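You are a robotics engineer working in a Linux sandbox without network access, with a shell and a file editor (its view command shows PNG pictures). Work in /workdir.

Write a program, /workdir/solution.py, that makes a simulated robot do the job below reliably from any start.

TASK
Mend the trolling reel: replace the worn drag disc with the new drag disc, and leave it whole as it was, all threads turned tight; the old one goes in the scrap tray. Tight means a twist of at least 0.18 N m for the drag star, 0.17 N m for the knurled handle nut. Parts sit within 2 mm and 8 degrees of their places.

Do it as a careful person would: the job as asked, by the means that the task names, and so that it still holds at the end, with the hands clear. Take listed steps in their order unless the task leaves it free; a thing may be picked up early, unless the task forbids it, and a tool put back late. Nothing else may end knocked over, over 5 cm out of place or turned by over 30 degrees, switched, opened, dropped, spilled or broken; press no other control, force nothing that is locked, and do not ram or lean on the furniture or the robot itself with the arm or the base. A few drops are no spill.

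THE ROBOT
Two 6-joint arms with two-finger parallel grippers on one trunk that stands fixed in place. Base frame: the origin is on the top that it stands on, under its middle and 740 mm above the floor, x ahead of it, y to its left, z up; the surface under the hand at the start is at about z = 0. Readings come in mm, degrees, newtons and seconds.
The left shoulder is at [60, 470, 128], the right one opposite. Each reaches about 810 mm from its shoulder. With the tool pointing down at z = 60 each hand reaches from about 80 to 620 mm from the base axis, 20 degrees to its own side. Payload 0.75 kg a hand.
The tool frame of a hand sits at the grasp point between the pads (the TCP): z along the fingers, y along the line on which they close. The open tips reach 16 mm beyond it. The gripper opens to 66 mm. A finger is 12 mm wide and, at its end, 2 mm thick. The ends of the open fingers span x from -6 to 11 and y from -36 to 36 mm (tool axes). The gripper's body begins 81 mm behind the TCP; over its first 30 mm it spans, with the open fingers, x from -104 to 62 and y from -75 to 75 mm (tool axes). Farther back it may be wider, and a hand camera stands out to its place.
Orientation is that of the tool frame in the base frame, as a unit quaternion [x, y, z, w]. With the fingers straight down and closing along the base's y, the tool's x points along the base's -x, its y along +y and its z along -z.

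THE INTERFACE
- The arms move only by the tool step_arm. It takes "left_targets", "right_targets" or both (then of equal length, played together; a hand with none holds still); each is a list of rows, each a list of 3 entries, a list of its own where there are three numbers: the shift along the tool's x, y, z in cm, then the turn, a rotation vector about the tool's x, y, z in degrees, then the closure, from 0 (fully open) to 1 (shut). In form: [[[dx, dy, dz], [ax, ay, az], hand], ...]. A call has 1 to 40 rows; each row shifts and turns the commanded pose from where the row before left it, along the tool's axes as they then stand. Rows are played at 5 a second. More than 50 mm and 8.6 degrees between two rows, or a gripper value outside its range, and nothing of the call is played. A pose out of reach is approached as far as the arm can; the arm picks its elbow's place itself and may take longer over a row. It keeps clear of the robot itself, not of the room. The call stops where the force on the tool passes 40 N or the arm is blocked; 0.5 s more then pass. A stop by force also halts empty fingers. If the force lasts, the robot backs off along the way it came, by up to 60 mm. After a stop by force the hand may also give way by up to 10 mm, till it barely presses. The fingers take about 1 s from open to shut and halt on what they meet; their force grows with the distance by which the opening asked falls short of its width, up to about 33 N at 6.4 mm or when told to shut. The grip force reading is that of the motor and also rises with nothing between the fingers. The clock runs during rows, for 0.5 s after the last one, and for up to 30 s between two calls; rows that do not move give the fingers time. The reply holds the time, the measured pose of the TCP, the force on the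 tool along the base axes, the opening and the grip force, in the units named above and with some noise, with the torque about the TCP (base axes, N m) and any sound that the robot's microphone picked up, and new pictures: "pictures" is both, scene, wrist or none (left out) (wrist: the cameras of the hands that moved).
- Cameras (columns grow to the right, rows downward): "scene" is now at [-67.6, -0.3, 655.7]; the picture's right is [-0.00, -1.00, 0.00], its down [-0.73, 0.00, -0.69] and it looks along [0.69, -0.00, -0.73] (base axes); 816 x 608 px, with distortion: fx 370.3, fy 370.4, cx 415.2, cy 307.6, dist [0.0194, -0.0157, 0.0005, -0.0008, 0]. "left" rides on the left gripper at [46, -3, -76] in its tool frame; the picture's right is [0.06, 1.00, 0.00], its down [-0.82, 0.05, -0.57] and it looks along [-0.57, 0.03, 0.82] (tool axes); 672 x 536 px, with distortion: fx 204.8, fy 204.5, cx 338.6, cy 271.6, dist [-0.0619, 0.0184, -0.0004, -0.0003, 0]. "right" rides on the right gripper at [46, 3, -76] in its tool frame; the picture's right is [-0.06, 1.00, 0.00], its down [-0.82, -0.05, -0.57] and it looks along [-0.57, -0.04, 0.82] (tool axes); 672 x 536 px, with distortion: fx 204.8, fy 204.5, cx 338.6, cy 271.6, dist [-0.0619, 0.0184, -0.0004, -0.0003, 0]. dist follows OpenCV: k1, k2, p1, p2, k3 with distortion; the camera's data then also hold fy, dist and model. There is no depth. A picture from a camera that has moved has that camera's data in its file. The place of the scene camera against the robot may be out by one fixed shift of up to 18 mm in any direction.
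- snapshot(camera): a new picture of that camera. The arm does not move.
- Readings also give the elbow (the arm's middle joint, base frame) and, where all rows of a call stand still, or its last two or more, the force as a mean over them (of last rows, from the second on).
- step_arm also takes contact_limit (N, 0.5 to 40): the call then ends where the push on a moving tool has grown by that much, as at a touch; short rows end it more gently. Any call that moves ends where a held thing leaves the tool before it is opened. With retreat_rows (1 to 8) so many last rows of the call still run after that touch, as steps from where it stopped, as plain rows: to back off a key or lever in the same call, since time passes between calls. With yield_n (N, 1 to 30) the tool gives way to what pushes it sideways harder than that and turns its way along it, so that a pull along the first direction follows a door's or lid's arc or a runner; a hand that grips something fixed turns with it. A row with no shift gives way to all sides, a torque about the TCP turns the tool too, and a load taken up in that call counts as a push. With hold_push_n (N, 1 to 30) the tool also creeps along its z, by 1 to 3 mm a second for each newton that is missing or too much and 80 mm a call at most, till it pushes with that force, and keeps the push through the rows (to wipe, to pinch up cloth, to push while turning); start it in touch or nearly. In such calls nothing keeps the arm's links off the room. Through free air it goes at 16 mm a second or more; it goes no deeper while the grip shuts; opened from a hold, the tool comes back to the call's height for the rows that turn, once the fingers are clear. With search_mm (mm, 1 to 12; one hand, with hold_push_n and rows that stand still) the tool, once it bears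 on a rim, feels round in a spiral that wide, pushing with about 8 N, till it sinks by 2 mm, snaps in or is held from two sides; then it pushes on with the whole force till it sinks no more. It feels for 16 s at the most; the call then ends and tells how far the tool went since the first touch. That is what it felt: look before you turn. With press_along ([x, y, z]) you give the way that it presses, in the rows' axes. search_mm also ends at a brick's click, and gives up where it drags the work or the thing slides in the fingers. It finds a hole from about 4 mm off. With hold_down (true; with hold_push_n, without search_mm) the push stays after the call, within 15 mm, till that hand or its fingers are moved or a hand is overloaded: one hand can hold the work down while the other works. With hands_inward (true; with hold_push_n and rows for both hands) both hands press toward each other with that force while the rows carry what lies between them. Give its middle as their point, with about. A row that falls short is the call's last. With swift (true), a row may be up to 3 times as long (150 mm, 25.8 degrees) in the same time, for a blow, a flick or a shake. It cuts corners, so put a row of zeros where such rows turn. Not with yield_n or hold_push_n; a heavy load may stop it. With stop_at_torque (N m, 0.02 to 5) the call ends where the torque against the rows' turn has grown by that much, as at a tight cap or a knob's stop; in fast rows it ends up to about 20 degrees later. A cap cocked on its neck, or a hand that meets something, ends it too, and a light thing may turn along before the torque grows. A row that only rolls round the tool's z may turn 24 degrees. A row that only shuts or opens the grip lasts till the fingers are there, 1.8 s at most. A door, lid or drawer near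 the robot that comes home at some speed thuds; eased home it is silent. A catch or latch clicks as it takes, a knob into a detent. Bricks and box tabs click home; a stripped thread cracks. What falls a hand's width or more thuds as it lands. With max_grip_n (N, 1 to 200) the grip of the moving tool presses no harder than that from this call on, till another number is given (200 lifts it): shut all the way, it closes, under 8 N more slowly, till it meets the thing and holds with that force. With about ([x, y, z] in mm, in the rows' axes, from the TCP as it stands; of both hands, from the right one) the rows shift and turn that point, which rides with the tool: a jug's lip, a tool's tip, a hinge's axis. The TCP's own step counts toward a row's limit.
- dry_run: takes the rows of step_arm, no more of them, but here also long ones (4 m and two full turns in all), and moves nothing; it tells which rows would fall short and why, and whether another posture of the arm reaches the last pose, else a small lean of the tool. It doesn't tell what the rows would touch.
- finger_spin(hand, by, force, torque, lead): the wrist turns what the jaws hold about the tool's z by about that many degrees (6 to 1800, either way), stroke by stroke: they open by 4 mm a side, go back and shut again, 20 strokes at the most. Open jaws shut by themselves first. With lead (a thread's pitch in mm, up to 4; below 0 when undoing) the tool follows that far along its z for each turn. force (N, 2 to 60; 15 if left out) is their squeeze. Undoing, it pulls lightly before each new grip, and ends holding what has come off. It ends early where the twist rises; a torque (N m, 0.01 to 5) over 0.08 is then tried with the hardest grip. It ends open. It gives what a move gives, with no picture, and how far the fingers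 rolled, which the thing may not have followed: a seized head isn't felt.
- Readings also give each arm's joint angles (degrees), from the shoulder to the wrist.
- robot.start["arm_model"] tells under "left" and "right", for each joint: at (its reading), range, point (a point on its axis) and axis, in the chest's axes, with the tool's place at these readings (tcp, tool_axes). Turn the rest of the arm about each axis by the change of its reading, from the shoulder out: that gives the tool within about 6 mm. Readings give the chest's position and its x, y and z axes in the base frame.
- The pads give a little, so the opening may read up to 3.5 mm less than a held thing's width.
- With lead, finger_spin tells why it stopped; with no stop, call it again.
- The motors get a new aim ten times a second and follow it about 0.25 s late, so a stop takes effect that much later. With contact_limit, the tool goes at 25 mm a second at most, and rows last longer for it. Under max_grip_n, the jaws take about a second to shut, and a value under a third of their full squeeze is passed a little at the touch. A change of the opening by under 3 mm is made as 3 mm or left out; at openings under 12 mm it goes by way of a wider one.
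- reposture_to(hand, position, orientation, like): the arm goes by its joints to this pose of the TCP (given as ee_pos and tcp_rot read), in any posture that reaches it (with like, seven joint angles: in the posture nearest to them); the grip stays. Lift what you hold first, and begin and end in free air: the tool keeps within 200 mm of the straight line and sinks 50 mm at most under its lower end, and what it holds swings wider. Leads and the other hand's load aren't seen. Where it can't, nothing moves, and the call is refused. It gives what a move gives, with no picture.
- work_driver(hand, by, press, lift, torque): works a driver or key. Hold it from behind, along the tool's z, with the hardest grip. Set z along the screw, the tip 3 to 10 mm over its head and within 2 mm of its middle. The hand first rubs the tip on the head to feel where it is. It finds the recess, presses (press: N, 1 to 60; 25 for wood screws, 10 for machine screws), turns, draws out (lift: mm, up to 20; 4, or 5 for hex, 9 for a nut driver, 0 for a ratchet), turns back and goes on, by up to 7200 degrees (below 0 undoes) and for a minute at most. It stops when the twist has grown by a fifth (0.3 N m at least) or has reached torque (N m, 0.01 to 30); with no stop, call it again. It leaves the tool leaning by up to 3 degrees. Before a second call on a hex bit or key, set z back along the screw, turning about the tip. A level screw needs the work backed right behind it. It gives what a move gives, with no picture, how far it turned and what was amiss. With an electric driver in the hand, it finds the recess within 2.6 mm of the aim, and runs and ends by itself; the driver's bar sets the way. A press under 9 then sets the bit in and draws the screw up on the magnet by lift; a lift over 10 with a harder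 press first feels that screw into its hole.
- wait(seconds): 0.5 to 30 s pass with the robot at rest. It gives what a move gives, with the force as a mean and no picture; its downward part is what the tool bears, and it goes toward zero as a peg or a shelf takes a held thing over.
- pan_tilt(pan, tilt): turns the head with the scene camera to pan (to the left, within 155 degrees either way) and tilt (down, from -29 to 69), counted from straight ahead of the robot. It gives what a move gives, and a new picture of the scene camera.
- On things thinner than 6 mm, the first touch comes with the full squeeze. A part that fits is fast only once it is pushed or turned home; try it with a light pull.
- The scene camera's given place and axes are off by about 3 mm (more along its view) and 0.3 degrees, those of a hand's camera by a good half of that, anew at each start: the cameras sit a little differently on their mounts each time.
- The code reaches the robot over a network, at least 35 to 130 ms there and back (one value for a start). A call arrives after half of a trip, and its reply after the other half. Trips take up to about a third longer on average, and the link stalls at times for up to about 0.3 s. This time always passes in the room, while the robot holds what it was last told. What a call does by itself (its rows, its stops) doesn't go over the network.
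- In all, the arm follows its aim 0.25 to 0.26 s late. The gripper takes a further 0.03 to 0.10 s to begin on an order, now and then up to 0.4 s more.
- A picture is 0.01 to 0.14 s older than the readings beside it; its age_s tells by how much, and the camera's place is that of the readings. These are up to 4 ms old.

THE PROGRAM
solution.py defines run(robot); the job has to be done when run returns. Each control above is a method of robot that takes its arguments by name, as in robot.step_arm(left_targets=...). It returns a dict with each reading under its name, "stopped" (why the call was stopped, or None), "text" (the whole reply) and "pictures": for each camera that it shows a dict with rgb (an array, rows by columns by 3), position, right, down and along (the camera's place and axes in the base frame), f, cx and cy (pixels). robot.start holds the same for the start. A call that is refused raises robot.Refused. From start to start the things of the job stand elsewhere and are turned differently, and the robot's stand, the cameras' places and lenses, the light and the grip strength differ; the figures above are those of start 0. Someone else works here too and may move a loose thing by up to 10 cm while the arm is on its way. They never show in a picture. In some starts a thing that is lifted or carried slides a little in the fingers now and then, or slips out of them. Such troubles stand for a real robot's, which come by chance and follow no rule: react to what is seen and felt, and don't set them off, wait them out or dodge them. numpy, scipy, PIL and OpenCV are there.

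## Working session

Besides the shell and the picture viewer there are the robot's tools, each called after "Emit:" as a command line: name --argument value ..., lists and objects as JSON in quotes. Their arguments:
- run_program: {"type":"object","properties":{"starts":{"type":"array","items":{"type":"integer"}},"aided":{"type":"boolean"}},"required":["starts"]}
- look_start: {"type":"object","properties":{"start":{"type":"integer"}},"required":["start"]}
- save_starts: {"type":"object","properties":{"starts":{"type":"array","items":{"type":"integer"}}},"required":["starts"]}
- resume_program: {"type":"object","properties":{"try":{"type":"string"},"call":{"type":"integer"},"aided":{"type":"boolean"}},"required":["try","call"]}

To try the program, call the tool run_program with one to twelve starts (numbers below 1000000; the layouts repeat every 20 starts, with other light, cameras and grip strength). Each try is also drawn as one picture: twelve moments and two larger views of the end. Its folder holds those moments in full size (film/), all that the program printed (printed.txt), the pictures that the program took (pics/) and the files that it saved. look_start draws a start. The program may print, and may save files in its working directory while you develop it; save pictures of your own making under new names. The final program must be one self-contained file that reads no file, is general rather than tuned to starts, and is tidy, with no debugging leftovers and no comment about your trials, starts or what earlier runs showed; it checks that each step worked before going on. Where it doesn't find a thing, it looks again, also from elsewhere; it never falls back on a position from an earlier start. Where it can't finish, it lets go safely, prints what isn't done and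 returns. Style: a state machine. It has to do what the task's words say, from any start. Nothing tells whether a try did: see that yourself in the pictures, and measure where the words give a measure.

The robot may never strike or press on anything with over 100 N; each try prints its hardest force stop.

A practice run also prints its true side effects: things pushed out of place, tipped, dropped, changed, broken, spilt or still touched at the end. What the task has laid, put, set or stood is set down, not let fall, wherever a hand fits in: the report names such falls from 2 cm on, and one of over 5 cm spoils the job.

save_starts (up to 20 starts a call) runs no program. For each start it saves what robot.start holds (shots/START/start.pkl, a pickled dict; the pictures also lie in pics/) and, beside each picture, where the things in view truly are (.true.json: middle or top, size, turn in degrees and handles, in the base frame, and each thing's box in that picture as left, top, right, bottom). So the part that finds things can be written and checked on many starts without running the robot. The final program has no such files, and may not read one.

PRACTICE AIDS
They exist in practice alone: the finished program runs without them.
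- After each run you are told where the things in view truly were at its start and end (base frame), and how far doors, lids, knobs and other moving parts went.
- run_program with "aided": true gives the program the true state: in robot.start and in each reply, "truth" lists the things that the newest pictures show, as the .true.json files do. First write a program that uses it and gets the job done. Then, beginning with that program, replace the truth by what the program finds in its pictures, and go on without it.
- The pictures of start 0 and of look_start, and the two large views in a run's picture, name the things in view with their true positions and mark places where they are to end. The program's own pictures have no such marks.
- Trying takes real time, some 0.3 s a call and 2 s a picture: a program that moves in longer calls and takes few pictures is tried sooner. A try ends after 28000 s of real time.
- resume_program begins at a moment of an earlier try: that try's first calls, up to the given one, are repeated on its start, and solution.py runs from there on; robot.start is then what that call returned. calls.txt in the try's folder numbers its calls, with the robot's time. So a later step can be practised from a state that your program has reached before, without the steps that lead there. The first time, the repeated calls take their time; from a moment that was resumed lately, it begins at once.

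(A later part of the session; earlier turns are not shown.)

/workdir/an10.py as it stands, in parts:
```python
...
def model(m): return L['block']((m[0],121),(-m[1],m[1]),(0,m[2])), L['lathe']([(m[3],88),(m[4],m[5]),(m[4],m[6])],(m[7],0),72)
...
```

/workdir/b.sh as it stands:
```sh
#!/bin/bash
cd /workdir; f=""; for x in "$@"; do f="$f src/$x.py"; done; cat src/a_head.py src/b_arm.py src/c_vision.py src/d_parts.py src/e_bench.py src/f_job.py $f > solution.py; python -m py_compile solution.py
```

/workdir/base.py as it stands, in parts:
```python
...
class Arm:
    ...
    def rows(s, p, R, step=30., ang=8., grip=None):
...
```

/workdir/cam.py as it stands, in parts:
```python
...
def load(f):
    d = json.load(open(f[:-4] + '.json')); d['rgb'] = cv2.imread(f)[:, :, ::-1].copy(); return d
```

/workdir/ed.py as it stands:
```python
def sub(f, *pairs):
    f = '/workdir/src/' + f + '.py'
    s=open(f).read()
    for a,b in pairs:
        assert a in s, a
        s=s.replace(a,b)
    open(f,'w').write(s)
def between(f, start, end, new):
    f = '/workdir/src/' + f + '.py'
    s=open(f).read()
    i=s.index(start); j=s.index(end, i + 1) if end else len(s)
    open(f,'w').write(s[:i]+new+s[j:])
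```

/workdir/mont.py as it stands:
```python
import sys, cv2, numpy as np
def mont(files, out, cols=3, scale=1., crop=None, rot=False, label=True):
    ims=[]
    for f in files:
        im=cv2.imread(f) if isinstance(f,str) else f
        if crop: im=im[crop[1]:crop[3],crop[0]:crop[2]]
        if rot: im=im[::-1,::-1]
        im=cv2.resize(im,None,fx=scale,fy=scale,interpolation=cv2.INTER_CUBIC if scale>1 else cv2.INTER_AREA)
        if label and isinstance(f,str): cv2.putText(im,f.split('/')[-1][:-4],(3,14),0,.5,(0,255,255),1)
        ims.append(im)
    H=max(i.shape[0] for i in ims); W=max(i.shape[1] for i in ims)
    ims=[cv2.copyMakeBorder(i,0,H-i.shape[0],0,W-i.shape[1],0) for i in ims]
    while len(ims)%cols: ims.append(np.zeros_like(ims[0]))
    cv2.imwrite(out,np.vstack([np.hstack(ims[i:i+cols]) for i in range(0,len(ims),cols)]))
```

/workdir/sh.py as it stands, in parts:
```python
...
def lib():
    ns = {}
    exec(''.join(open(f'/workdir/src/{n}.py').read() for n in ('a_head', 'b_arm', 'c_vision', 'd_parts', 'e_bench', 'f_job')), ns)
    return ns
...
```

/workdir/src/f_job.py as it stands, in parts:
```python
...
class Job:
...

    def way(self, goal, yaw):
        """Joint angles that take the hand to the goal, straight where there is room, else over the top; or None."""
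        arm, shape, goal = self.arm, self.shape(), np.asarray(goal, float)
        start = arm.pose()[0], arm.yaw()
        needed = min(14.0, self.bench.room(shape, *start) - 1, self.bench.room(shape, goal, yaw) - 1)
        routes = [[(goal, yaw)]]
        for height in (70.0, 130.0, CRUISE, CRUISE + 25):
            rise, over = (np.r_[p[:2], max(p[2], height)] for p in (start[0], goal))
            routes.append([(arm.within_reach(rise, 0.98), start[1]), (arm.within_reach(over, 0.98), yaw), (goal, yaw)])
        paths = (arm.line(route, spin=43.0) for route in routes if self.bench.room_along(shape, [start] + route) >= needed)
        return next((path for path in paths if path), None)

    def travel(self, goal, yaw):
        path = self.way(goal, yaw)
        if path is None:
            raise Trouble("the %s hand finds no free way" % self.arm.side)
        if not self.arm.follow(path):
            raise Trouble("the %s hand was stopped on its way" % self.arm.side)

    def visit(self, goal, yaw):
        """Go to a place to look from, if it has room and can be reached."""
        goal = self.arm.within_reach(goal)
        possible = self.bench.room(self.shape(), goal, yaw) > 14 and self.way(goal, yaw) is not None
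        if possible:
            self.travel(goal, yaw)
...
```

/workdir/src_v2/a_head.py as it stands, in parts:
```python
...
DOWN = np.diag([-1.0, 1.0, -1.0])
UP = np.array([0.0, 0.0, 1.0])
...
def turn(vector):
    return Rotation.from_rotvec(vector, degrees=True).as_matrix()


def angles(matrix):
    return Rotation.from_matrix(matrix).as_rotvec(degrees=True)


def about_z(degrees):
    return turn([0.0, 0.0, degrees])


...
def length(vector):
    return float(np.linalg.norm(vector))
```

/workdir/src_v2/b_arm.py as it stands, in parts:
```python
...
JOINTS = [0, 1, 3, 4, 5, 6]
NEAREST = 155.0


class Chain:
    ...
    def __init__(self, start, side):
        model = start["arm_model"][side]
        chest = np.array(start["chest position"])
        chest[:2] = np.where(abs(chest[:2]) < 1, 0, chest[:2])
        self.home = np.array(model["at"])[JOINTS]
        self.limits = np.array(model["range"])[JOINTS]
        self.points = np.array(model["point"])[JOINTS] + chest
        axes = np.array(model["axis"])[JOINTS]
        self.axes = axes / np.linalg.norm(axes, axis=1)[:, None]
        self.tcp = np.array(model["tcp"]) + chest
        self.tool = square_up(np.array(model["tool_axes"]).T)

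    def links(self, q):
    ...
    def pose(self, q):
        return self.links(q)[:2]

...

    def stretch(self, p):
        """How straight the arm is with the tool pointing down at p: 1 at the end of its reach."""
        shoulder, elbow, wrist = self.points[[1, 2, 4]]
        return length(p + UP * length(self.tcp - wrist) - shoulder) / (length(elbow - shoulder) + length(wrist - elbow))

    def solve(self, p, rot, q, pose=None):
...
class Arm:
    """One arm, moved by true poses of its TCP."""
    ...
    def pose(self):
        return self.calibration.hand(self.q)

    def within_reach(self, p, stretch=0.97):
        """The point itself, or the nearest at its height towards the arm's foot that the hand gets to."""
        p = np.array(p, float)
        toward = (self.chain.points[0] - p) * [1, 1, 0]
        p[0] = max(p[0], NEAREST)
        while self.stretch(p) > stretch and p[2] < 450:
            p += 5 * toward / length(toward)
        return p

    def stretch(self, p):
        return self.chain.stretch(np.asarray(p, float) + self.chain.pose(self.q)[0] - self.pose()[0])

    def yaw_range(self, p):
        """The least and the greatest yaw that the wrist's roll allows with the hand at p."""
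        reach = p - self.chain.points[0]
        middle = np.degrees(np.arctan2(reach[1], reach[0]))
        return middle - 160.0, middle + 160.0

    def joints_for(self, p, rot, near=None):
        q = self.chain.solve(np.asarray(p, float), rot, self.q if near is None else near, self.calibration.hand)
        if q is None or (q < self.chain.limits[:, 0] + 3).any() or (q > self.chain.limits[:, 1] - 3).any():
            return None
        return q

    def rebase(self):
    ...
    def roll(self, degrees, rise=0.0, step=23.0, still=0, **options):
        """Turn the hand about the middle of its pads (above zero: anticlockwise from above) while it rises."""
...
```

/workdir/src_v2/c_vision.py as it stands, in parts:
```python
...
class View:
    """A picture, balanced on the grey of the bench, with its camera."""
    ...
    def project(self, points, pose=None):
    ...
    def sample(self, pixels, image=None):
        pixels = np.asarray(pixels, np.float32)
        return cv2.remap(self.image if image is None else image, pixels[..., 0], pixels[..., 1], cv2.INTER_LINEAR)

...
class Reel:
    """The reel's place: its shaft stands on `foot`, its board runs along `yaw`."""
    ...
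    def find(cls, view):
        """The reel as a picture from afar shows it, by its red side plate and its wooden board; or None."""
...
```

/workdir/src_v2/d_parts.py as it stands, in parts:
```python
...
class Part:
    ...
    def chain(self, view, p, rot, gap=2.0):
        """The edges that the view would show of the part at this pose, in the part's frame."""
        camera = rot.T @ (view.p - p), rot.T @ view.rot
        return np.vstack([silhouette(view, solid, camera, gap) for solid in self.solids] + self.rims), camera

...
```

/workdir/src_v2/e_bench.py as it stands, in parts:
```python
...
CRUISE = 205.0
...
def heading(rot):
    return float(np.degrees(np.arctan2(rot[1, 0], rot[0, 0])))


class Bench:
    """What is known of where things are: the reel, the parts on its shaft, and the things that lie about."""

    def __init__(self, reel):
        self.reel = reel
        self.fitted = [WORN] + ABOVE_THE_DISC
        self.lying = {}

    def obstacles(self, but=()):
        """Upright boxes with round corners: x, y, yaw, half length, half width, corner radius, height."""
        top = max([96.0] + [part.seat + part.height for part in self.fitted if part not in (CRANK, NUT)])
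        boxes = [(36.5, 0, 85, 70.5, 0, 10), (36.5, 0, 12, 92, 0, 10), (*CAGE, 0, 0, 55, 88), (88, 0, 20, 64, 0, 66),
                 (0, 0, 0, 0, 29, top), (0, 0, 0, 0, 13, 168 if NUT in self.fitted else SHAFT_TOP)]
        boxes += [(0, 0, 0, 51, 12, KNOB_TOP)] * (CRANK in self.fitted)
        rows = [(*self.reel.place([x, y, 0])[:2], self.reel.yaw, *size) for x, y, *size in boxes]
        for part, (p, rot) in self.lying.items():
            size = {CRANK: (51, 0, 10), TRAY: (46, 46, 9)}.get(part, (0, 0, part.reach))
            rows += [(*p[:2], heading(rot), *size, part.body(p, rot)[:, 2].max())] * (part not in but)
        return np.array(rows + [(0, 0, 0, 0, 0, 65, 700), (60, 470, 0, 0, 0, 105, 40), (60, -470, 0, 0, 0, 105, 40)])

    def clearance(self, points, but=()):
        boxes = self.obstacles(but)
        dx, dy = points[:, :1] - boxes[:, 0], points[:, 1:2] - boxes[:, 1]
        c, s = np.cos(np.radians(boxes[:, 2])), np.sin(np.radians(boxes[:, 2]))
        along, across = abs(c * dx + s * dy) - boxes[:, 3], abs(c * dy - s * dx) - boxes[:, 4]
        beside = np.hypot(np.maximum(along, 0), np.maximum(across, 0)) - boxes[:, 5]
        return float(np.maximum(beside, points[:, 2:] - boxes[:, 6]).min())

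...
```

```bash
cd /workdir; for s in 2 3 7 9; do echo "#### $s"; grep -v "^    reel #" runs/026_start$s/log.txt | grep -B7 RAISED | cut -c1-330; done; grep -n "MOVED\|CHEAT" runs/026*/log.txt | cut -c1-250
```

```text
#### 2
    locate #48 worn disc r 12 at [351.7 -61.5 106.2] off [-0.3  0.1  0.4] rot [-0.4 -0.4  0. ] 0.78 | 0.87 true [349.4 -59 105] yaw -90 tilt 0
    hold [ 2.4 -0.3 18.9] [-0.6 -0.1  0.2]
    locate #48 scrap tray r 130 at [327.5 -64.2  -4.1] off [-0.  -2.  -1.3] rot [ 0.4 -0.8 26.4] 0.85 0.43 0.42 0.38 | 0.87 0.45 0.38 0.35 true [324.4 -63 0] yaw -64 tilt 0
  bear above -0.0 err [ 0.5  0.7 -0. ] p [330.5 -63.2  22.8] lean [0.1 0.2] yaw 0.0 w 36.7 f [3.  3.3 7. ] tw -0.04
    locate #49 worn disc r 15 at [328.  -63.8   5. ] off [-0.5 -0.6  1. ] rot [-0.1  0.  -0. ] 0.84 | 0.89 true [325.4 -62 4] yaw -90 tilt 0
== fetch new disc [right] call 340 t 510
    TEXT 343 ["left hand out of reach, approached as far as the arm can: row 19 (row 19: the arm would meet the robot's body; short by 30.0 mm and 0.0 degrees)"]
  RAISED Trouble('the left hand was stopped on its way') p [162.4 -27.7 212. ] lean [-0.1 -0.1] yaw -0.3 w 53.8 f [-2.9 16.1 -6.9] tw 0.14
#### 3
  pull False p [305.1 195.  153.2] lean [-0.1  0.2] yaw 110.8 w 55.9 f [ 8.1 -9.  -0.2] tw 0.16
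    locate #19 drag star r 4 at [306.1 190.7 135.8] off [ 0.7 -0.3 -0.7] rot [ 0.1 -0.1 50.6] 0.62 | 0.64 true [305.4 191 136] yaw 81 tilt 0
  close True [55.9] err [-0.   0.2 -0. ] p [302.4 191.7 153.3] lean [-0.1  0.2] yaw -189.6 w 55.9 f [-2.3  1.1  2.3] tw 0.06
  roll 301 p [305.6 194.8 154. ] lean [-0.3  0.1] yaw 111.2 w 55.9 f [-1.   1.   4.3] tw 0.12 idle 0.09
  pull True p [305.3 195.1 159.5] lean [-0.4  0.3] yaw 111.5 w 55.9 f [ 1.2 -0.3 -5.3] tw 0.05
== park drag star [left] call 166 t 266
    TEXT 167 ['heard: thud', 'stopped in row 28 (left hand): the held thing left the tool; the commanded pose is now the measured one']
  RAISED Dropped() p [261.9 458.  180.3] lean [-0.6 -0.8] yaw 0.5 w 0.0 f [-1.9  0.4 -0.6] tw -0.02 STOP
== search drag star [left] call 167 t 273
  CHEAT {'name': 'drag star', 'centre': [266.0, 383.0, 10.0], 'size': [57.0, 50.0, 9.0], 'yaw': 101.0, 'tilt': 167, 'foot_top_z': [-3.0, 23.0]} reel [300. 200.   0.]
  RAISED Trouble('bad landing') p [263.1 459.1 219.9] lean [ 0.1 -0.2] yaw 0.1 w 66.0 f [ 0.2  2.3 -5.2] tw 0.12
#### 7
== hand_over worn disc [left] call 290 t 437
    locate #40 worn disc r 12 at [204.1  -1.6  71.8] off [ 1.7 -0.1 -1.6] rot [-1.2 -2.   0. ] 0.87 | 0.87 true [202.4 -1 74] yaw -91 tilt 1
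    hold [ 1.  -0.1 18.3] [-0.9 -1.4  0.4]
  bear above -2.5 err [ 1.5  0.1 -2.5] p [202.4   0.1  15.8] lean [ 0.2 -0.2] yaw 0.1 w 36.8 f [ 2.3 -6.1  9.1] tw -0.11
    locate #41 worn disc r 15 at [203.8  -0.8  -1.4] off [-0.2 -0.9 -1.4] rot [-0.1  0.1  0. ] 0.83 | 0.98 true [202.4 0 0] yaw -90 tilt 0
== fetch worn disc [left] call 305 t 458
    TEXT 312 ["right hand out of reach, approached as far as the arm can: row 7 (row 7: the arm would meet the robot's body; short by 8.0 mm and 3.0 degrees)"]
  RAISED Trouble('the right hand was stopped on its way') p [179.9  17.1 198.7] lean [-0.  -0.1] yaw 92.0 w 66.0 f [ -5.  -19.2  -7.7] tw 0.12
#### 9
    locate #52 new disc r 20 at [265.6 -34.3  17.2] off [-3.8 -1.2  1.1] rot [-0.1  0.1  0. ] 0.84 | 0.97 true [261.403 -33.3421 16] yaw -76 tilt 0
    locate #53 new disc r 20 at [265.7 -33.9  16.7] off [0.1 0.4 0.6] rot [0.  0.1 0. ] 0.80 | 0.99 true [261.403 -33.3421 16] yaw -76 tilt 0
  close True [35.2] err [-0.8 -0.1 -0. ] p [267.9 -34.   32.1] lean [-0.2 -0. ] yaw -0.3 w 35.2 f [-0.7  1.5  3.4] tw 0.03
    locate #54 new disc r 12 at [266.4 -33.4  45.7] off [ 0.3 -0.1  0.1] rot [-0.4  0.3  0. ] 0.82 | 0.99 true [262.403 -32.3421 45] yaw -75 tilt 1
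    hold [ 1.8 -0.1 15.9] [-1.   0.2  0.2]
== put_on new disc [left] call 356 t 514
    TEXT 357 ['left hand out of reach, approached as far as the arm can: row 5 (row 5: the arm is stretched; short by 5.0 mm and 0.0 degrees)']
  RAISED Trouble('the left hand was stopped on its way') p [258.6 -14.3 204.2] lean [ 0.2 -0.7] yaw -0.7 w 35.2 f [-2.8  5.5 -0.3] tw 0.02
runs/026_start3/log.txt:74:  CHEAT {'name': 'drag star', 'centre': [266.0, 383.0, 10.0], 'size': [57.0, 50.0, 9.0], 'yaw': 101.0, 'tilt': 167, 'foot_top_z': [-3.0, 23.0]} reel [300. 200.   0.]
runs/026_start5/log.txt:104:    MOVED leaflet [514.0, 129.0, 133.0] [518.0, 128.0, 133.0]
runs/026_start5/log.txt:190:    MOVED leaflet [518.0, 128.0, 133.0] [523.0, 127.0, 133.0]
```

```bash
cd /workdir && sed -n '99,108p;186,196p' runs/026_start5/log.txt | cut -c1-200; python - <<'EOF'
import json,glob,numpy as np
for s in range(20):
    f=glob.glob(f'shots/{s}/pics/*scene*.true.json')[0]
    T={t['name']:t for t in json.load(open(f))['things']}
    l=T.get('leaflet'); 
    n=T['knurled handle nut']['centre'][:2]
    o=[(k,T[k].get('centre') or T[k].get('top')) for k in T if k in('new drag disc','scrap tray','reel grease tub')]
    if l:
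        a=np.radians(l['yaw']); u=np.array([np.cos(a),np.sin(a)]); v=np.array([-u[1],u[0]])
        c=np.array(l['centre'][:2])
        print(s,n,'leaf front',(c-96.5*v-210*u).round(),(c-96.5*v+210*u).round(),[(k[:5],x[:2]) for k,x in o], [k for k in T if k not in ('new drag disc','scrap tray','reel grease tub','leaflet','white stand','knurled handle nut','drag star','gear cover','crank handle','drag spring stack','spacer sleeve')])
EOF
python - <<'EOF'
import cv2
a=cv2.imread('/workdir/shots/5/pics/000_scene.png')
cv2.imwrite('/workdir/v/a.png',a)
EOF
```

```text
    TEXT 251 ['heard: pop']
== park gear cover [left] call 251 t 375
    locate #32 gear cover r 12 at [347.5 344.1  66.5] off [ 1.6  0.1 -2. ] rot [-0.2 -0.2 -0. ] 0.93 | 0.91 true [344.4 341 67] yaw -90 tilt 0
    hold [ 1.1  0.1 24.1] [ 0.1 -0.6  0. ]
  bear above -1.8 err [ 1.4 -1.8 -1.8] p [352.4 341.1  22.2] lean [ 0.8 -0.7] yaw -0.1 w 52.9 f [-7.3  2.7 11.1] tw -0.09
    MOVED leaflet [514.0, 129.0, 133.0] [518.0, 128.0, 133.0]
    locate #33 gear cover r 15 at [350.4 341.2  -1.4] off [-0.2  0.  -1.4] rot [-0.1  0.   0. ] 0.92 | 0.90 true [347.4 338 0] yaw -90 tilt 0
== take_off pressure plate [left] call 264 t 393
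    reel #34 at [  2.3  -2.6 201.9] innov [-0.7 -0.4  2. ] [ 0.1 -0.1  0.1] sd 0.8
    reel #35 at [  2.6   0.3 129.1] innov [-0.9  0.4  0.8] [0.2 0.  0. ] sd 0.4
    locate #66 gear cover r 20 at [350.2 342.   -0.9] off [-0.2  0.9 -0.9] rot [ 0.1 -0.   0. ] 0.92 | 0.88 true [347.4 338 0] yaw -90 tilt 0
    locate #67 gear cover r 20 at [350.1 341.9   0.2] off [-0.1 -0.1  0.2] rot [ 0.1 -0.  -0. ] 0.93 | 0.91 true [347.4 338 0] yaw -90 tilt 0
  bear above 1.0 err [ 1.1 -0.6  1. ] p [354.2 341.4  17. ] lean [0.4 0. ] yaw -0.0 w 66.0 f [ 0.1  0.4 17.9] tw -0.16
  close True [52.9] err [1.1 0.1 1.5] p [354.3 342.   23.5] lean [ 0.  -0.3] yaw 0.0 w 52.9 f [-0.5 -0.3 -1.4] tw 0.01
    MOVED leaflet [518.0, 128.0, 133.0] [523.0, 127.0, 133.0]
    locate #68 gear cover r 12 at [350.2 342.9  35.3] off [ 0.1  0.3 -0.3] rot [ 1.  -0.1 -0. ] 0.95 | 0.90 true [347.4 339 35] yaw -90 tilt 0
    hold [ 4.   0.3 23.9] [ 1.  -0.4  0.2]
== put_on gear cover [left] call 453 t 643
    reel #69 at [  7.2   0.1 199.9] innov [-1.4 -0.1  1.6] [ 0.1 -0.4  0. ] sd 1.0
    locate #69 gear cover r 12 at [246.8  93.4 176.1] off [-0.1 -0.4  0.1] rot [ 0.9 -0.9  0. ] 0.80 | 0.77 true [246.4 93 176] yaw -90 tilt 2
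    hold [ 4.1 -0.  23.8] [ 0.1 -0.3 -0.2]
0 [300.0, 200.0] leaf front [547. 404.] [488. -12.] [('new d', [262.0, 64.0]), ('scrap', [372.0, -72.0])] []
1 [250.0, 50.0] leaf front [562. 292.] [ 439. -110.] [('new d', [205.0, -83.0]), ('scrap', [196.0, -238.0])] []
2 [200.0, 100.0] leaf front [533. 346.] [417. -57.] [('new d', [161.0, -95.0]), ('scrap', [328.0, -52.0]), ('reel ', [620.0, -420.0])] []
3 [300.0, 200.0] leaf front [499. 357.] [433. -58.] [('new d', [231.0, 86.0]), ('scrap', [318.0, -80.0])] []
4 [300.0, 150.0] leaf front [438. 392.] [438. -28.] [('new d', [356.0, -13.0]), ('scrap', [367.0, -166.0])] []
5 [250.0, 100.0] leaf front [386. 321.] [452. -94.] [('new d', [327.0, -55.0]), ('scrap', [248.0, -180.0])] []
6 [300.0, 150.0] leaf front [491. 381.] [535. -37.] [('new d', [270.0, -13.0]), ('scrap', [236.0, -127.0])] []
7 [300.0, 200.0] leaf front [489. 406.] [598.   0.] [('new d', [366.0, 26.0]), ('scrap', [417.0, -96.0])] []
8 [300.0, 150.0] leaf front [461. 478.] [505.  60.] [('new d', [228.0, -31.0]), ('scrap', [390.0, -96.0])] []
10 [300.0, 150.0] leaf front [506. 377.] [622. -26.] [('new d', [325.0, -32.0]), ('scrap', [305.0, -153.0])] []
11 [250.0, 100.0] leaf front [511. 292.] [ 424. -118.] [('new d', [187.0, -70.0]), ('scrap', [334.0, -64.0])] []
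12 [300.0, 150.0] leaf front [581. 348.] [508. -66.] [('new d', [229.0, -9.0]), ('scrap', [383.0, -155.0])] []
13 [300.0, 150.0] leaf front [595. 490.] [465.  90.] [('new d', [312.0, -38.0]), ('scrap', [354.0, -161.0])] []
14 [300.0, 100.0] leaf front [518. 320.] [ 525. -100.] [('new d', [254.0, -93.0]), ('scrap', [392.0, -78.0])] []
15 [300.0, 150.0] leaf front [432. 398.] [555.  -4.] [('new d', [277.0, 30.0]), ('scrap', [406.0, -125.0])] []
16 [250.0, 150.0] leaf front [444. 320.] [480. -99.] [('new d', [335.0, -20.0]), ('scrap', [331.0, -164.0])] []
17 [250.0, 100.0] leaf front [495. 375.] [488. -45.] [('new d', [231.0, -84.0]), ('scrap', [348.0, -133.0])] []
18 [300.0, 100.0] leaf front [616. 325.] [472. -69.] [('new d', [278.0, -32.0]), ('scrap', [388.0, -68.0])] []
19 [300.0, 50.0] leaf front [508. 157.] [ 530. -263.] [('new d', [244.0, -148.0]), ('scrap', [324.0, -261.0])] []
```

View /workdir/v/a.png

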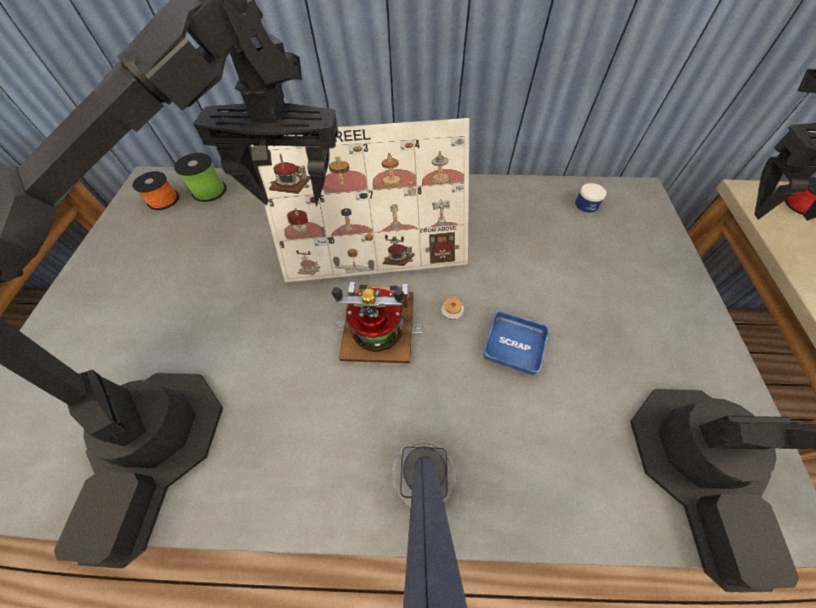

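```bash
cd /workdir && cat > src/x13.py <<'EOF'

import re
def run(robot):
    out = open('log.txt', 'w')
    for side in ('left', 'right'):
        arm = Arm(robot, side)
        sg = 1 if side == 'left' else -1
        def rows_for(poses):
            p0, r0 = arm.chain.pose(arm.q); rows = []
            for p1, r1 in poses:
                rows.append([(r0.T @ (p1 - p0) / 10).tolist(), angles(r0.T @ r1).tolist(), 0.0]); p0, r0 = p1, r1
            return rows
        first = True
        for z in (20, 100, 200):
            for yaw in (-150, -90, -45, 0, 45, 90):
                line = []
                for y in (250, 150, 100, 50, 0, -50, -90):
                    if side == 'right' and (yaw not in (0, -90, 90) or z == 100): continue
                    R = about_z(yaw * sg) @ DOWN
                    xs = list(range(230, 60, -10))
                    poses = [(np.array([240., 300 * sg, 200]), about_z(yaw * sg / 2) @ DOWN), (np.array([240., 200 * sg, z]), R)] + [(np.array([x, y * sg, z], float), R) for x in xs]
                    r = robot.dry_run(**{side + '_targets': rows_for(poses)})
                    if first: print({k: v for k, v in r.items()}, file=out); first = False
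                    bad = sorted(int(m) for m in re.findall(r"row (\d+): the arm would meet", r['text']))
                    line.append('%4s' % (xs[bad[0] - 3] if bad and bad[0] >= 3 else '-' if not bad else '!'))
                    if y == 0 and yaw == 0 and z == 200: print(r['text'][:600], file=out)
                if line: print(side, 'z', z, 'yaw', yaw * sg, *line, file=out, flush=True)
        for z in (20, 100, 205, 250):
            R = DOWN
            ys = list(range(60, -130, -5))
            poses = [(np.array([260., y * sg, z], float), R) for y in ys]
            r = robot.dry_run(**{side + '_targets': rows_for(poses)})
            bad = sorted(int(m) for m in re.findall(r"row (\d+): the arm is stretched", r['text']))
            print(side, z, [(ys[b - 1], round(arm.chain.stretch(poses[b - 1][0]), 4)) for b in bad[:1]], r['text'][:200], file=out, flush=True)
EOF
./b.sh x13
```

```text
(no output)
```

Emit:
run_program --starts '[0]' --aided true

```text
start 0: the program ran to its end; ended at 14 s after 176 calls; force stops 0; side effects: none; picture: runs/027_start0/film.png
truly, at the start (base frame, mm): new drag disc middle [262.0, 64.0, 19.0], turned -88.0 degrees; drag spring stack middle [300.0, 200.0, 118.0], turned -90.0 degrees; crank handle middle [300.0, 200.0, 160.0], turned -90.0 degrees; gear cover middle [300.0, 200.0, 99.0], turned -90.0 degrees; drag star middle [300.0, 200.0, 138.0], turned -90.0 degrees; knurled handle nut middle [300.0, 200.0, 160.0], turned -90.0 degrees; scrap tray top [372.0, -72.0, 4.0], turned -106.0 degrees; white stand middle [262.0, 64.0, 8.0], turned -88.0 degrees; leaflet middle [613.0, 183.0, 133.0], turned -98.0 degrees
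truly, at the end (base frame, mm): new drag disc middle [262.0, 64.0, 19.0], turned -88.0 degrees; drag spring stack middle [300.0, 200.0, 118.0], turned -90.0 degrees; crank handle middle [300.0, 200.0, 160.0], turned -90.0 degrees; gear cover middle [300.0, 200.0, 99.0], turned -90.0 degrees; drag star middle [300.0, 200.0, 138.0], turned -90.0 degrees; knurled handle nut middle [300.0, 200.0, 160.0], turned -90.0 degrees; scrap tray top [372.0, -72.0, 4.0], turned -106.0 degrees; white stand middle [262.0, 64.0, 8.0], turned -88.0 degrees; leaflet middle [613.0, 183.0, 133.0], turned -98.0 degrees
```

```bash
cd /workdir && cut -c1-900 runs/027_start0/log.txt
```

```text
{'stopped': None, 'text': "left hand would fall short: row 16, 17, 18, 19 (row 16: the arm would meet the robot's body; short by 12.0 mm and 0.0 degrees; no clear posture reaches the last pose from here; it does with the tool turned by [-8.0, 13.0, 0.0] degrees about the base axes)", 'left hand would fall short': "row 16, 17, 18, 19 (row 16: the arm would meet the robot's body; short by 12.0 mm and 0.0 degrees; no clear posture reaches the last pose from here; it does with the tool turned by [-8.0, 13.0, 0.0] degrees about the base axes)", 'truth': [{'name': 'new drag disc', 'centre': [262.0, 64.0, 19.0], 'size': [38.0, 36.0, 6.0], 'yaw': -88.0, 'tilt': 0, 'foot_top_z': [16.0, 22.0]}, {'name': 'drag spring stack', 'centre': [300.0, 200.0, 118.0], 'size': [24.0, 23.0, 8.0], 'yaw': -90.0, 'tilt': 0, 'foot_top_z': [114.0, 122.0]}, {'name': 'crank handle', 'centre': [300.0, 200.0, 160.0], 's
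left z 20 yaw -150  100  130  140  150  160  170  180
left z 20 yaw -90  100  130  140  150  160  170  180
left z 20 yaw -45  100  130  140  150  160  170  180
left z 20 yaw 0  100  130  140  150  160  170  180
left z 20 yaw 45  100  130  140  150  160  170  180
left z 20 yaw 90  100  130  140  150  160  170  180
left z 100 yaw -150  100  130  140  150  160  170    -
left z 100 yaw -90  100  130  140  150  160  170    -
left z 100 yaw -45  100  130  140  150  160  170    -
left z 100 yaw 0  100  130  140  150  160  170    -
left z 100 yaw 45  100  130  140  150  160  170    -
left z 100 yaw 90  100  130  140  150  160  170    -
left z 200 yaw -150  110  130  140  150  160    -    -
left z 200 yaw -90  110  130  140  150  160    -    -
left z 200 yaw -45  110  130  140  150  160    -    -
left hand would fall short: row 10, 11, 12, 13, 14, 15, 16, 17, 18, 19 (row 10: the arm would meet the robot's body; short by 11.0 mm and 0.0 degrees; no clear posture reaches the last pose from here)
left z 200 yaw 0  100  130  140  150  160    -    -
left z 200 yaw 45  110  130  140  150  160    -    -
left z 200 yaw 90  110  130  140  150  160    -    -
left 20 [] left hand would fall short: row 33, 34, 35, 36, 37, 38 (row 33: joint 2 at its end (1 is at the shoulder); short by 8.0 mm and 0.0 degrees; no clear posture reaches the last pose from here; it does wi
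left 100 [(-80, 1.0066)] left hand would fall short: row 29, 30, 31, 32, 33, 34, 35, 36, 37, 38 (row 29: the arm is stretched; short by 7.0 mm and 0.0 degrees; no clear posture reaches the last pose from here; it does with th
left 205 [(-35, 1.0061)] left hand would fall short: row 20, 21, 22, 23, 24, 25, 26, 27, 28, 29, 30, 31, 32, 33, 34, 35, 36, 37, 38 (row 20: the arm is stretched; short by 7.0 mm and 0.0 degrees; no clear posture reaches the 
left 250 [(-5, 1.0028)] left hand would fall short: row 14, 15, 16, 17, 18, 19, 20, 21, 22, 23, 24, 25, 26, 27, 28, 29, 30, 31, 32, 33, 34, 35, 36, 37, 38 (row 14: the arm is stretched; short by 5.0 mm and 0.0 degrees; no cl
{'stopped': None, 'text': "right hand would fall short: row 16, 17, 18, 19 (row 16: the arm would meet the robot's body; short by 10.0 mm and 0.0 degrees; no clear posture reaches the last pose from here; it does with the tool turned by [0.0, 15.0, 0.0] degrees about the base axes)", 'right hand would fall short': "row 16, 17, 18, 19 (row 16: the arm would meet the robot's body; short by 10.0 mm and 0.0 degrees; no clear posture reaches the last pose from here; it does with the tool turned by [0.0, 15.0, 0.0] degrees about the base axes)", 'truth': [{'name': 'new drag disc', 'centre': [262.0, 64.0, 19.0], 'size': [38.0, 36.0, 6.0], 'yaw': -88.0, 'tilt': 0, 'foot_top_z': [16.0, 22.0]}, {'name': 'drag spring stack', 'centre': [300.0, 200.0, 118.0], 'size': [24.0, 23.0, 8.0], 'yaw': -90.0, 'tilt': 0, 'foot_top_z': [114.0, 122.0]}, {'name': 'crank handle', 'centre': [300.0, 200.0, 160.0], 's
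right z 20 yaw 90  100  130  140  150  160  170  180
right z 20 yaw 0  100  130  140  150  160  170  180
right z 20 yaw -90  100  130  140  150  160  170  180
right z 200 yaw 90  110  130  140  150  160    -    -
right hand would fall short: row 10, 11, 12, 13, 14, 15, 16, 17, 18, 19 (row 10: the arm would meet the robot's body; short by 11.0 mm and 0.0 degrees; no clear posture reaches the last pose from here)
right z 200 yaw 0  110  130  140  150  160    -    -
right z 200 yaw -90  110  130  140  150  160    -    -
right 20 [] right hand would fall short: row 33, 34, 35, 36, 37, 38 (row 33: joint 2 at its end (1 is at the shoulder); short by 6.0 mm and 0.0 degrees; no clear posture reaches the last pose from here; it does w
right 100 [(-80, 1.0065)] right hand would fall short: row 29, 30, 31, 32, 33, 34, 35, 36, 37, 38 (row 29: the arm is stretched; short by 6.0 mm and 0.0 degrees; no clear posture reaches the last pose from here; it does with t
right 205 [(-35, 1.006)] right hand would fall short: row 20, 21, 22, 23, 24, 25, 26, 27, 28, 29, 30, 31, 32, 33, 34, 35, 36, 37, 38 (row 20: the arm is stretched; short by 5.0 mm and 0.0 degrees; no clear posture reaches the
right 250 [(-5, 1.0026)] right hand would fall short: row 14, 15, 16, 17, 18, 19, 20, 21, 22, 23, 24, 25, 26, 27, 28, 29, 30, 31, 32, 33, 34, 35, 36, 37, 38 (row 14: the arm is stretched; short by 3.0 mm and 0.0 degrees; no c
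```

```bash
cd /workdir && cat > an20.py <<'EOF'
import pickle, json, glob, numpy as np, cv2
from sh import *
L = lib(); globals().update(L)
for s in range(0,20):
    d = pickle.load(open(f'shots/{s}/start.pkl','rb'))
    T={t['name']:t for t in json.load(open(glob.glob(f'shots/{s}/pics/*scene*.true.json')[0]))['things']}
    if 'leaflet' not in T: continue
    l=T['leaflet']; a=np.radians(l['yaw']); u=np.array([np.cos(a),np.sin(a)]); v=np.array([-u[1],u[0]]); c=np.array(l['centre'][:2])
    V = View(d['pictures']['scene'])
    out=[]
    for off in (-40, 20):
        P = np.array([np.r_[c+(off-96.5)*v+k*u,0] for k in np.linspace(-190,190,40)])
        col = V.sample(V.project(P)[None])[0]
        m=np.median(col,0); out.append('%.2f rb %.3f gb %.2f'%(m.mean(), (m[0]-m[2])/m.sum(), (m[1]-m[2])/(m[0]-m[2]+1e-6)))
    print(s,*out, sep=' | ')
EOF
python an20.py; ls runs/026_start5/pics | head -5
```

```text
0 | 0.96 rb 0.007 gb 0.21 | 1.17 rb 0.024 gb 0.54
1 | 0.92 rb 0.000 gb -2.47 | 1.20 rb 0.024 gb 0.56
2 | 0.99 rb 0.001 gb -0.51 | 1.27 rb 0.014 gb 0.38
3 | 0.84 rb 0.036 gb 0.12 | 1.23 rb 0.019 gb 0.55
4 | 0.82 rb 0.013 gb 0.18 | 0.85 rb 0.041 gb 0.43
5 | 0.90 rb 0.022 gb 0.67 | 1.08 rb 0.035 gb 0.51
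6 | 0.98 rb 0.004 gb 0.95 | 1.15 rb 0.028 gb 0.61
7 | 1.01 rb 0.004 gb 0.64 | 1.19 rb 0.030 gb 0.53
8 | 0.89 rb 0.021 gb 0.85 | 1.16 rb 0.021 gb 0.56
10 | 0.94 rb 0.005 gb 0.63 | 0.92 rb 0.037 gb 0.60
11 | 0.87 rb -0.008 gb 1.22 | 1.12 rb 0.017 gb 0.59
12 | 0.99 rb -0.002 gb 0.90 | 1.26 rb 0.017 gb 0.69
13 | 0.92 rb 0.017 gb 0.91 | 1.20 rb 0.026 gb 0.60
14 | 0.87 rb 0.006 gb 0.42 | 1.18 rb 0.019 gb 0.47
15 | 0.90 rb 0.010 gb 0.33 | 1.09 rb 0.030 gb 0.58
16 | 0.91 rb 0.003 gb 0.73 | 1.17 rb 0.017 gb 0.57
17 | 0.87 rb 0.004 gb -0.07 | 1.20 rb 0.022 gb 0.47
18 | 0.89 rb 0.000 gb -159.28 | 1.20 rb 0.016 gb 0.36
19 | 0.99 rb 0.002 gb 1.92 | 0.96 rb 0.032 gb 0.53
000_left.json
000_left.png
000_right.json
000_right.png
000_scene.json
```

```bash
cd /workdir && cat > an20.py <<'EOF'
import pickle, json, glob, numpy as np, cv2, time
from sh import *
L = lib(); globals().update(L)
def find_leaflet(view):
    """The middle of the standing leaflet's lower edge and its turn, by that edge and the print behind it; or None."""
    soft = cv2.GaussianBlur(view.image.mean(-1), (0, 0), 0.7)
    printed = (np.hypot(cv2.Sobel(soft, -1, 1, 0), cv2.Sobel(soft, -1, 0, 1)) > 0.35).astype(np.float32)
    flat = np.stack([*np.meshgrid(np.arange(250, 800, 3.0), np.arange(-720, 720, 3.0)), np.zeros((480, 184))], -1)
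    best, found = 0.0, None
    for yaw in range(-30, 31, 2):
        grid = flat @ about_z(yaw).T
        pixels = view.project(grid)
        level, busy = view.sample(pixels, soft), cv2.blur(view.sample(pixels, printed), (12, 1))
        rise = np.clip(np.roll(level, -2, 1) - np.roll(level, 1, 1), -0.15, 0.15) / 0.15
        score = cv2.blur(rise + np.roll(busy, -16, 1) - 2 * np.roll(busy, 9, 1), (1, 140))[:, 16:-30]
        _, value, _, (column, row) = cv2.minMaxLoc(score)
        if value > best:
            best, found = value, (grid[row, column + 16], about_z(yaw))
    return found, best
for s in range(0,20):
    d = pickle.load(open(f'shots/{s}/start.pkl','rb'))
    T={t['name']:t for t in json.load(open(glob.glob(f'shots/{s}/pics/*scene*.true.json')[0]))['things']}
    V = View(d['pictures']['scene'])
    t0=time.time(); (p,R),b = find_leaflet(V)
    if 'leaflet' not in T: print(s,p,heading(R),b); continue
    l=T['leaflet']; a=np.radians(l['yaw']); u=np.array([np.cos(a),np.sin(a)]); v=np.array([-u[1],u[0]]); c=np.array(l['centre'][:2])
    sh=Reel.find(V).foot[:2]-T['knurled handle nut']['centre'][:2]
    e=p[:2]-sh-(c-96.5*v)
    print(s,'depth %.0f along %.0f yaw %.0f score %.2f  %.1fs'%(e@v,e@u,heading(R)-l['yaw']-90,b,time.time()-t0))
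EOF
python an20.py
```

```text
0 depth 8 along -3 yaw 0 score 1.55  0.3s
1 depth 7 along -2 yaw 1 score 1.53  0.3s
2 depth 4 along -3 yaw 0 score 1.45  0.3s
3 depth 8 along -5 yaw -1 score 1.21  0.3s
4 depth 7 along 2 yaw 0 score 0.72  0.3s
5 depth 12 along 4 yaw 1 score 1.17  0.3s
6 depth 10 along 3 yaw 0 score 1.48  0.3s
7 depth 12 along 6 yaw 1 score 1.49  0.3s
8 depth 12 along -1 yaw 0 score 1.43  0.3s
9 [559.8701101   59.68634535   0.        ] -9.999999999999998 1.5389269590377808
10 depth 7 along 2 yaw 0 score 1.50  0.3s
11 depth 11 along -21 yaw 0 score 1.37  0.3s
12 depth 11 along 1 yaw 0 score 1.53  0.3s
13 depth 8 along -11 yaw 0 score 1.43  0.3s
14 depth 7 along -3 yaw 1 score 1.54  0.3s
15 depth 9 along 3 yaw 1 score 1.37  0.3s
16 depth 8 along 4 yaw 1 score 1.48  0.3s
17 depth 9 along 4 yaw 1 score 1.51  0.3s
18 depth 10 along -8 yaw 2 score 1.48  0.3s
19 depth 6 along -0 yaw 1 score 1.52  0.3s
```

```bash
cd /workdir && python - <<'EOF'
from ed import *
# ---- arm: reach by the calibrated geometry
sub('b_arm', ('NEAREST = 155.0\n', 'WAIST, STRAIGHT = 75.0, 0.99\n'),
('''        self.limits = np.array(model["range"])[JOINTS]
''', '''        self.side = 1 if side == "left" else -1
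        self.limits = np.array(model["range"])[JOINTS] + [3, -3]
        self.limits[0] = np.clip(self.limits[0], -WAIST, WAIST)
'''),
('''    def stretch(self, p):
        """How straight the arm is with the tool pointing down at p: 1 at the end of its reach."""
        shoulder, elbow, wrist = self.points[[1, 2, 4]]
        return length(p + UP * length(self.tcp - wrist) - shoulder) / (length(elbow - shoulder) + length(wrist - elbow))
''', '''    def stretch(self, wrist):
        """How straight the arm is with its wrist at that point: 1 at the end of its reach."""
        return length(wrist - self.points[1]) / np.linalg.norm(np.diff(self.points[[1, 2, 4]], axis=0), axis=1).sum()
'''))
between('b_arm', '    def within_reach(self', '    def yaw_range', '''    def bearing(self, p):
        reach = p - self.chain.points[0]
        return float(np.degrees(np.arctan2(reach[1], reach[0])))

    def stretch(self, p):
        """How straight the arm is with the tool pointing down at p; above 1 where the waist does not get there."""
        foot, x = self.chain.points[0], self.calibration.terms
        wrist = foot + (p + UP * length(self.chain.tcp - self.chain.points[4]) - foot - x[3:6]) @ turn(x[:3])
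        return self.chain.stretch(wrist) + (abs(self.bearing(wrist) + x[6]) > WAIST - 0.7)

    def within_reach(self, p, stretch=0.97):
        """The point itself, or one near it at its height that the hand gets to."""
        p = np.array(p, float)
        for _ in range(60):
            if self.stretch(p) > stretch:
                toward = (self.chain.points[0] - p) * [1, 1, 0] if abs(self.bearing(p)) < WAIST - 6 else [1, self.chain.side, 0]
                p += 4 * np.array(toward) / length(toward)
        return p

''')
sub('b_arm', ('''        reach = p - self.chain.points[0]
        middle = np.degrees(np.arctan2(reach[1], reach[0]))
        return middle - 160.0, middle + 160.0
''', '''        return self.bearing(p) - 160.0, self.bearing(p) + 160.0
'''),
('''        if q is None or (q < self.chain.limits[:, 0] + 3).any() or (q > self.chain.limits[:, 1] - 3).any():
            return None
        return q
''', '''        if q is None or (q < self.chain.limits[:, 0]).any() or (q > self.chain.limits[:, 1]).any():
            return None
        return q if self.chain.stretch(self.chain.links(q)[2][4]) < STRAIGHT else None
'''))
EOF
python - <<'EOF'
import pickle,numpy as np
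d=pickle.load(open('/workdir/shots/0/start.pkl','rb'))
for s in ('left','right'):
    m=d['arm_model'][s]; print(s, m['at'], m['range'], m['axis'][0], m['point'])
EOF
```

```text
left [36.49, -8.26, 0.0, 80.75, -0.01, 108.63, 36.38] [[-175.0, 175.0], [-104.0, 70.0], [0.0, 0.0], [2.0, 178.0], [-175.0, 175.0], [-105.0, 126.0], [-175.0, 175.0]] [0.0, 0.0, -1.0] [[60.0, 470.0, -48.0], [60.0, 470.0, 0.0], [60.0, 470.0, 0.0], [72.7, 460.6, 305.5], [226.1, 347.2, 365.7], [302.7, 290.5, 395.8], [301.1, 291.7, 291.0]]
right [0.08, -19.03, 0.0, 91.0, -0.04, 108.98, -0.37] [[-175.0, 175.0], [-104.0, 70.0], [0.0, 0.0], [2.0, 178.0], [-175.0, 175.0], [-105.0, 126.0], [-175.0, 175.0]] [0.0, 0.0, 1.0] [[60.0, -470.0, -48.0], [60.0, -470.0, 0.0], [60.0, -470.0, 0.0], [18.5, -470.1, 303.1], [208.7, -469.8, 365.0], [303.8, -469.7, 395.9], [302.0, -469.7, 291.2]]
```

```bash
cd /workdir && python - <<'EOF'
from ed import *
sub('b_arm', ('(abs(self.bearing(wrist) + x[6]) > WAIST - 0.7)', '(abs(self.bearing(wrist) * self.chain.axes[0, 2] - x[6]) > WAIST - 0.7)'))
sub('e_bench', ('''class Bench:''', '''def find_leaflet(view):
    """The pose of the standing leaflet's lower edge, found by that edge and the print behind it; or None."""
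    soft = cv2.GaussianBlur(view.image.mean(-1), (0, 0), 0.7)
    printed = (np.hypot(cv2.Sobel(soft, -1, 1, 0), cv2.Sobel(soft, -1, 0, 1)) > 0.35).astype(np.float32)
    flat = np.stack([*np.meshgrid(np.arange(250, 800, 3.0), np.arange(-720, 720, 3.0)), np.zeros((480, 184))], -1)
    best, found = 0.45, None
    for yaw in range(-30, 31, 2):
        grid = flat @ about_z(yaw).T
        pixels = view.project(grid)
        level, busy = view.sample(pixels, soft), cv2.blur(view.sample(pixels, printed), (12, 1))
        rise = np.clip(np.roll(level, -2, 1) - np.roll(level, 1, 1), -0.15, 0.15) / 0.15
        score = cv2.blur(rise + np.roll(busy, -16, 1) - 2 * np.roll(busy, 9, 1), (1, 140))[:, 16:-30]
        _, value, _, (column, row) = cv2.minMaxLoc(score)
        if value > best:
            best, found = value, (grid[row, column + 16], about_z(yaw))
    return found


class Bench:'''),
('''        self.lying = {}
''', '''        self.lying = {}
        self.leaflet = None
'''),
('''        return np.array(rows + [''', '''        if self.leaflet:
            p, rot = self.leaflet
            rows += [(*(p + rot[:, 0] * (92 + 0.45 * z))[:2], heading(rot), 100, 220, 0, z + 30) for z in range(0, 250, 30)]
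        return np.array(rows + ['''))
between('e_bench', '    def clearance(self', None, '''    def gaps(self, points, but=()):
        """For each point and obstacle: how far the point is beside it, and how far above it."""
        boxes = self.obstacles(but)
        dx, dy = points[:, :1] - boxes[:, 0], points[:, 1:2] - boxes[:, 1]
        c, s = np.cos(np.radians(boxes[:, 2])), np.sin(np.radians(boxes[:, 2]))
        along, across = abs(c * dx + s * dy) - boxes[:, 3], abs(c * dy - s * dx) - boxes[:, 4]
        return np.hypot(np.maximum(along, 0), np.maximum(across, 0)) - boxes[:, 5], points[:, 2:] - boxes[:, 6]

    def clearance(self, points, but=()):
        return float(np.maximum(*self.gaps(points, but)).min())

    def room(self, shape, p, yaw, but=()):
        return self.clearance(shape @ (about_z(yaw) @ DOWN).T + p, but)

    def least_height(self, shape, p, yaw, margin):
        """How high the TCP has to be over p for the shape to clear everything by the margin."""
        beside, above = self.gaps(shape @ (about_z(yaw) @ DOWN).T + p * [1, 1, 0])
        return float(np.where(beside < margin, margin - above, 0.0).max())
''')
between('f_job', '    def way(self', '    def travel(self', '''    def way(self, goal, yaw):
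        """Joint angles that take the hand to the goal, just clear of what lies between; or None."""
        arm, shape = self.arm, self.shape()
        start, goal = np.r_[arm.pose()[0], arm.yaw()], np.r_[goal, yaw]
        floor = shape[:, 2].max() + (35.0 if arm.load else 70.0)
        middle = arm.within_reach(np.r_[250.0, (start[1] + goal[1]) / 2, CRUISE], 0.9)
        for corners in ([start, goal], [start, np.r_[middle, (start[3] + yaw) / 2], goal]):
            track = [start]
            for a, b in zip(corners, corners[1:]):
                n = 3 * int(np.ceil(max(length((b - a)[:2]) / 30, abs(b[3] - a[3]) / 8.3, 1)))
                track += list(np.linspace(a, b, n + 1)[1:])
            track = np.array(track)
            heights = np.array([max(floor, self.bench.least_height(shape, p[:3], p[3], 14.0)) for p in track])
            heights = np.array([heights[max(0, i - 3):i + 4].max() for i in range(0, len(track), 3)])
            heights[[0, -1]] = np.maximum(heights[[0, -1]], [start[2], goal[2]])
            along = np.r_[0, np.cumsum(np.linalg.norm(np.diff(track[::3, :2], axis=0), axis=1))]
            track[::3, 2] = (heights - 1.3 * abs(along - along[:, None])).max(1)
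            route = [(p[:3], p[3]) for p in (*track[::3], goal)]
            path = arm.line(route, speed=240.0, spin=43.0, ends=150.0)
            if path:
                return path
        return None

''')
EOF
grep -n "def line" -A22 src/b_arm.py | head -5; grep -n "room_along\|NEAREST\|chain.stretch" src/[a-f]*.py
```

```text
289:    def line(self, points, speed=150.0, spin=40.0):
290-        """Joint angles, one set a row, along straight lines through poses given as (position, yaw or matrix)."""
291-        p0, rot0 = self.pose()
292-        q, path = self.q, []
293-        for p1, rot1 in points:
src/b_arm.py:234:        return self.chain.stretch(wrist) + (abs(self.bearing(wrist) * self.chain.axes[0, 2] - x[6]) > WAIST - 0.7)
src/b_arm.py:253:        return q if self.chain.stretch(self.chain.links(q)[2][4]) < STRAIGHT else None
src/f_job.py:338:        spots.sort(key=lambda p: max(arm.chain.stretch(p + 30 * UP) for arm in self.arms) + 0.002 * max(0, 200 - p[0]))
```

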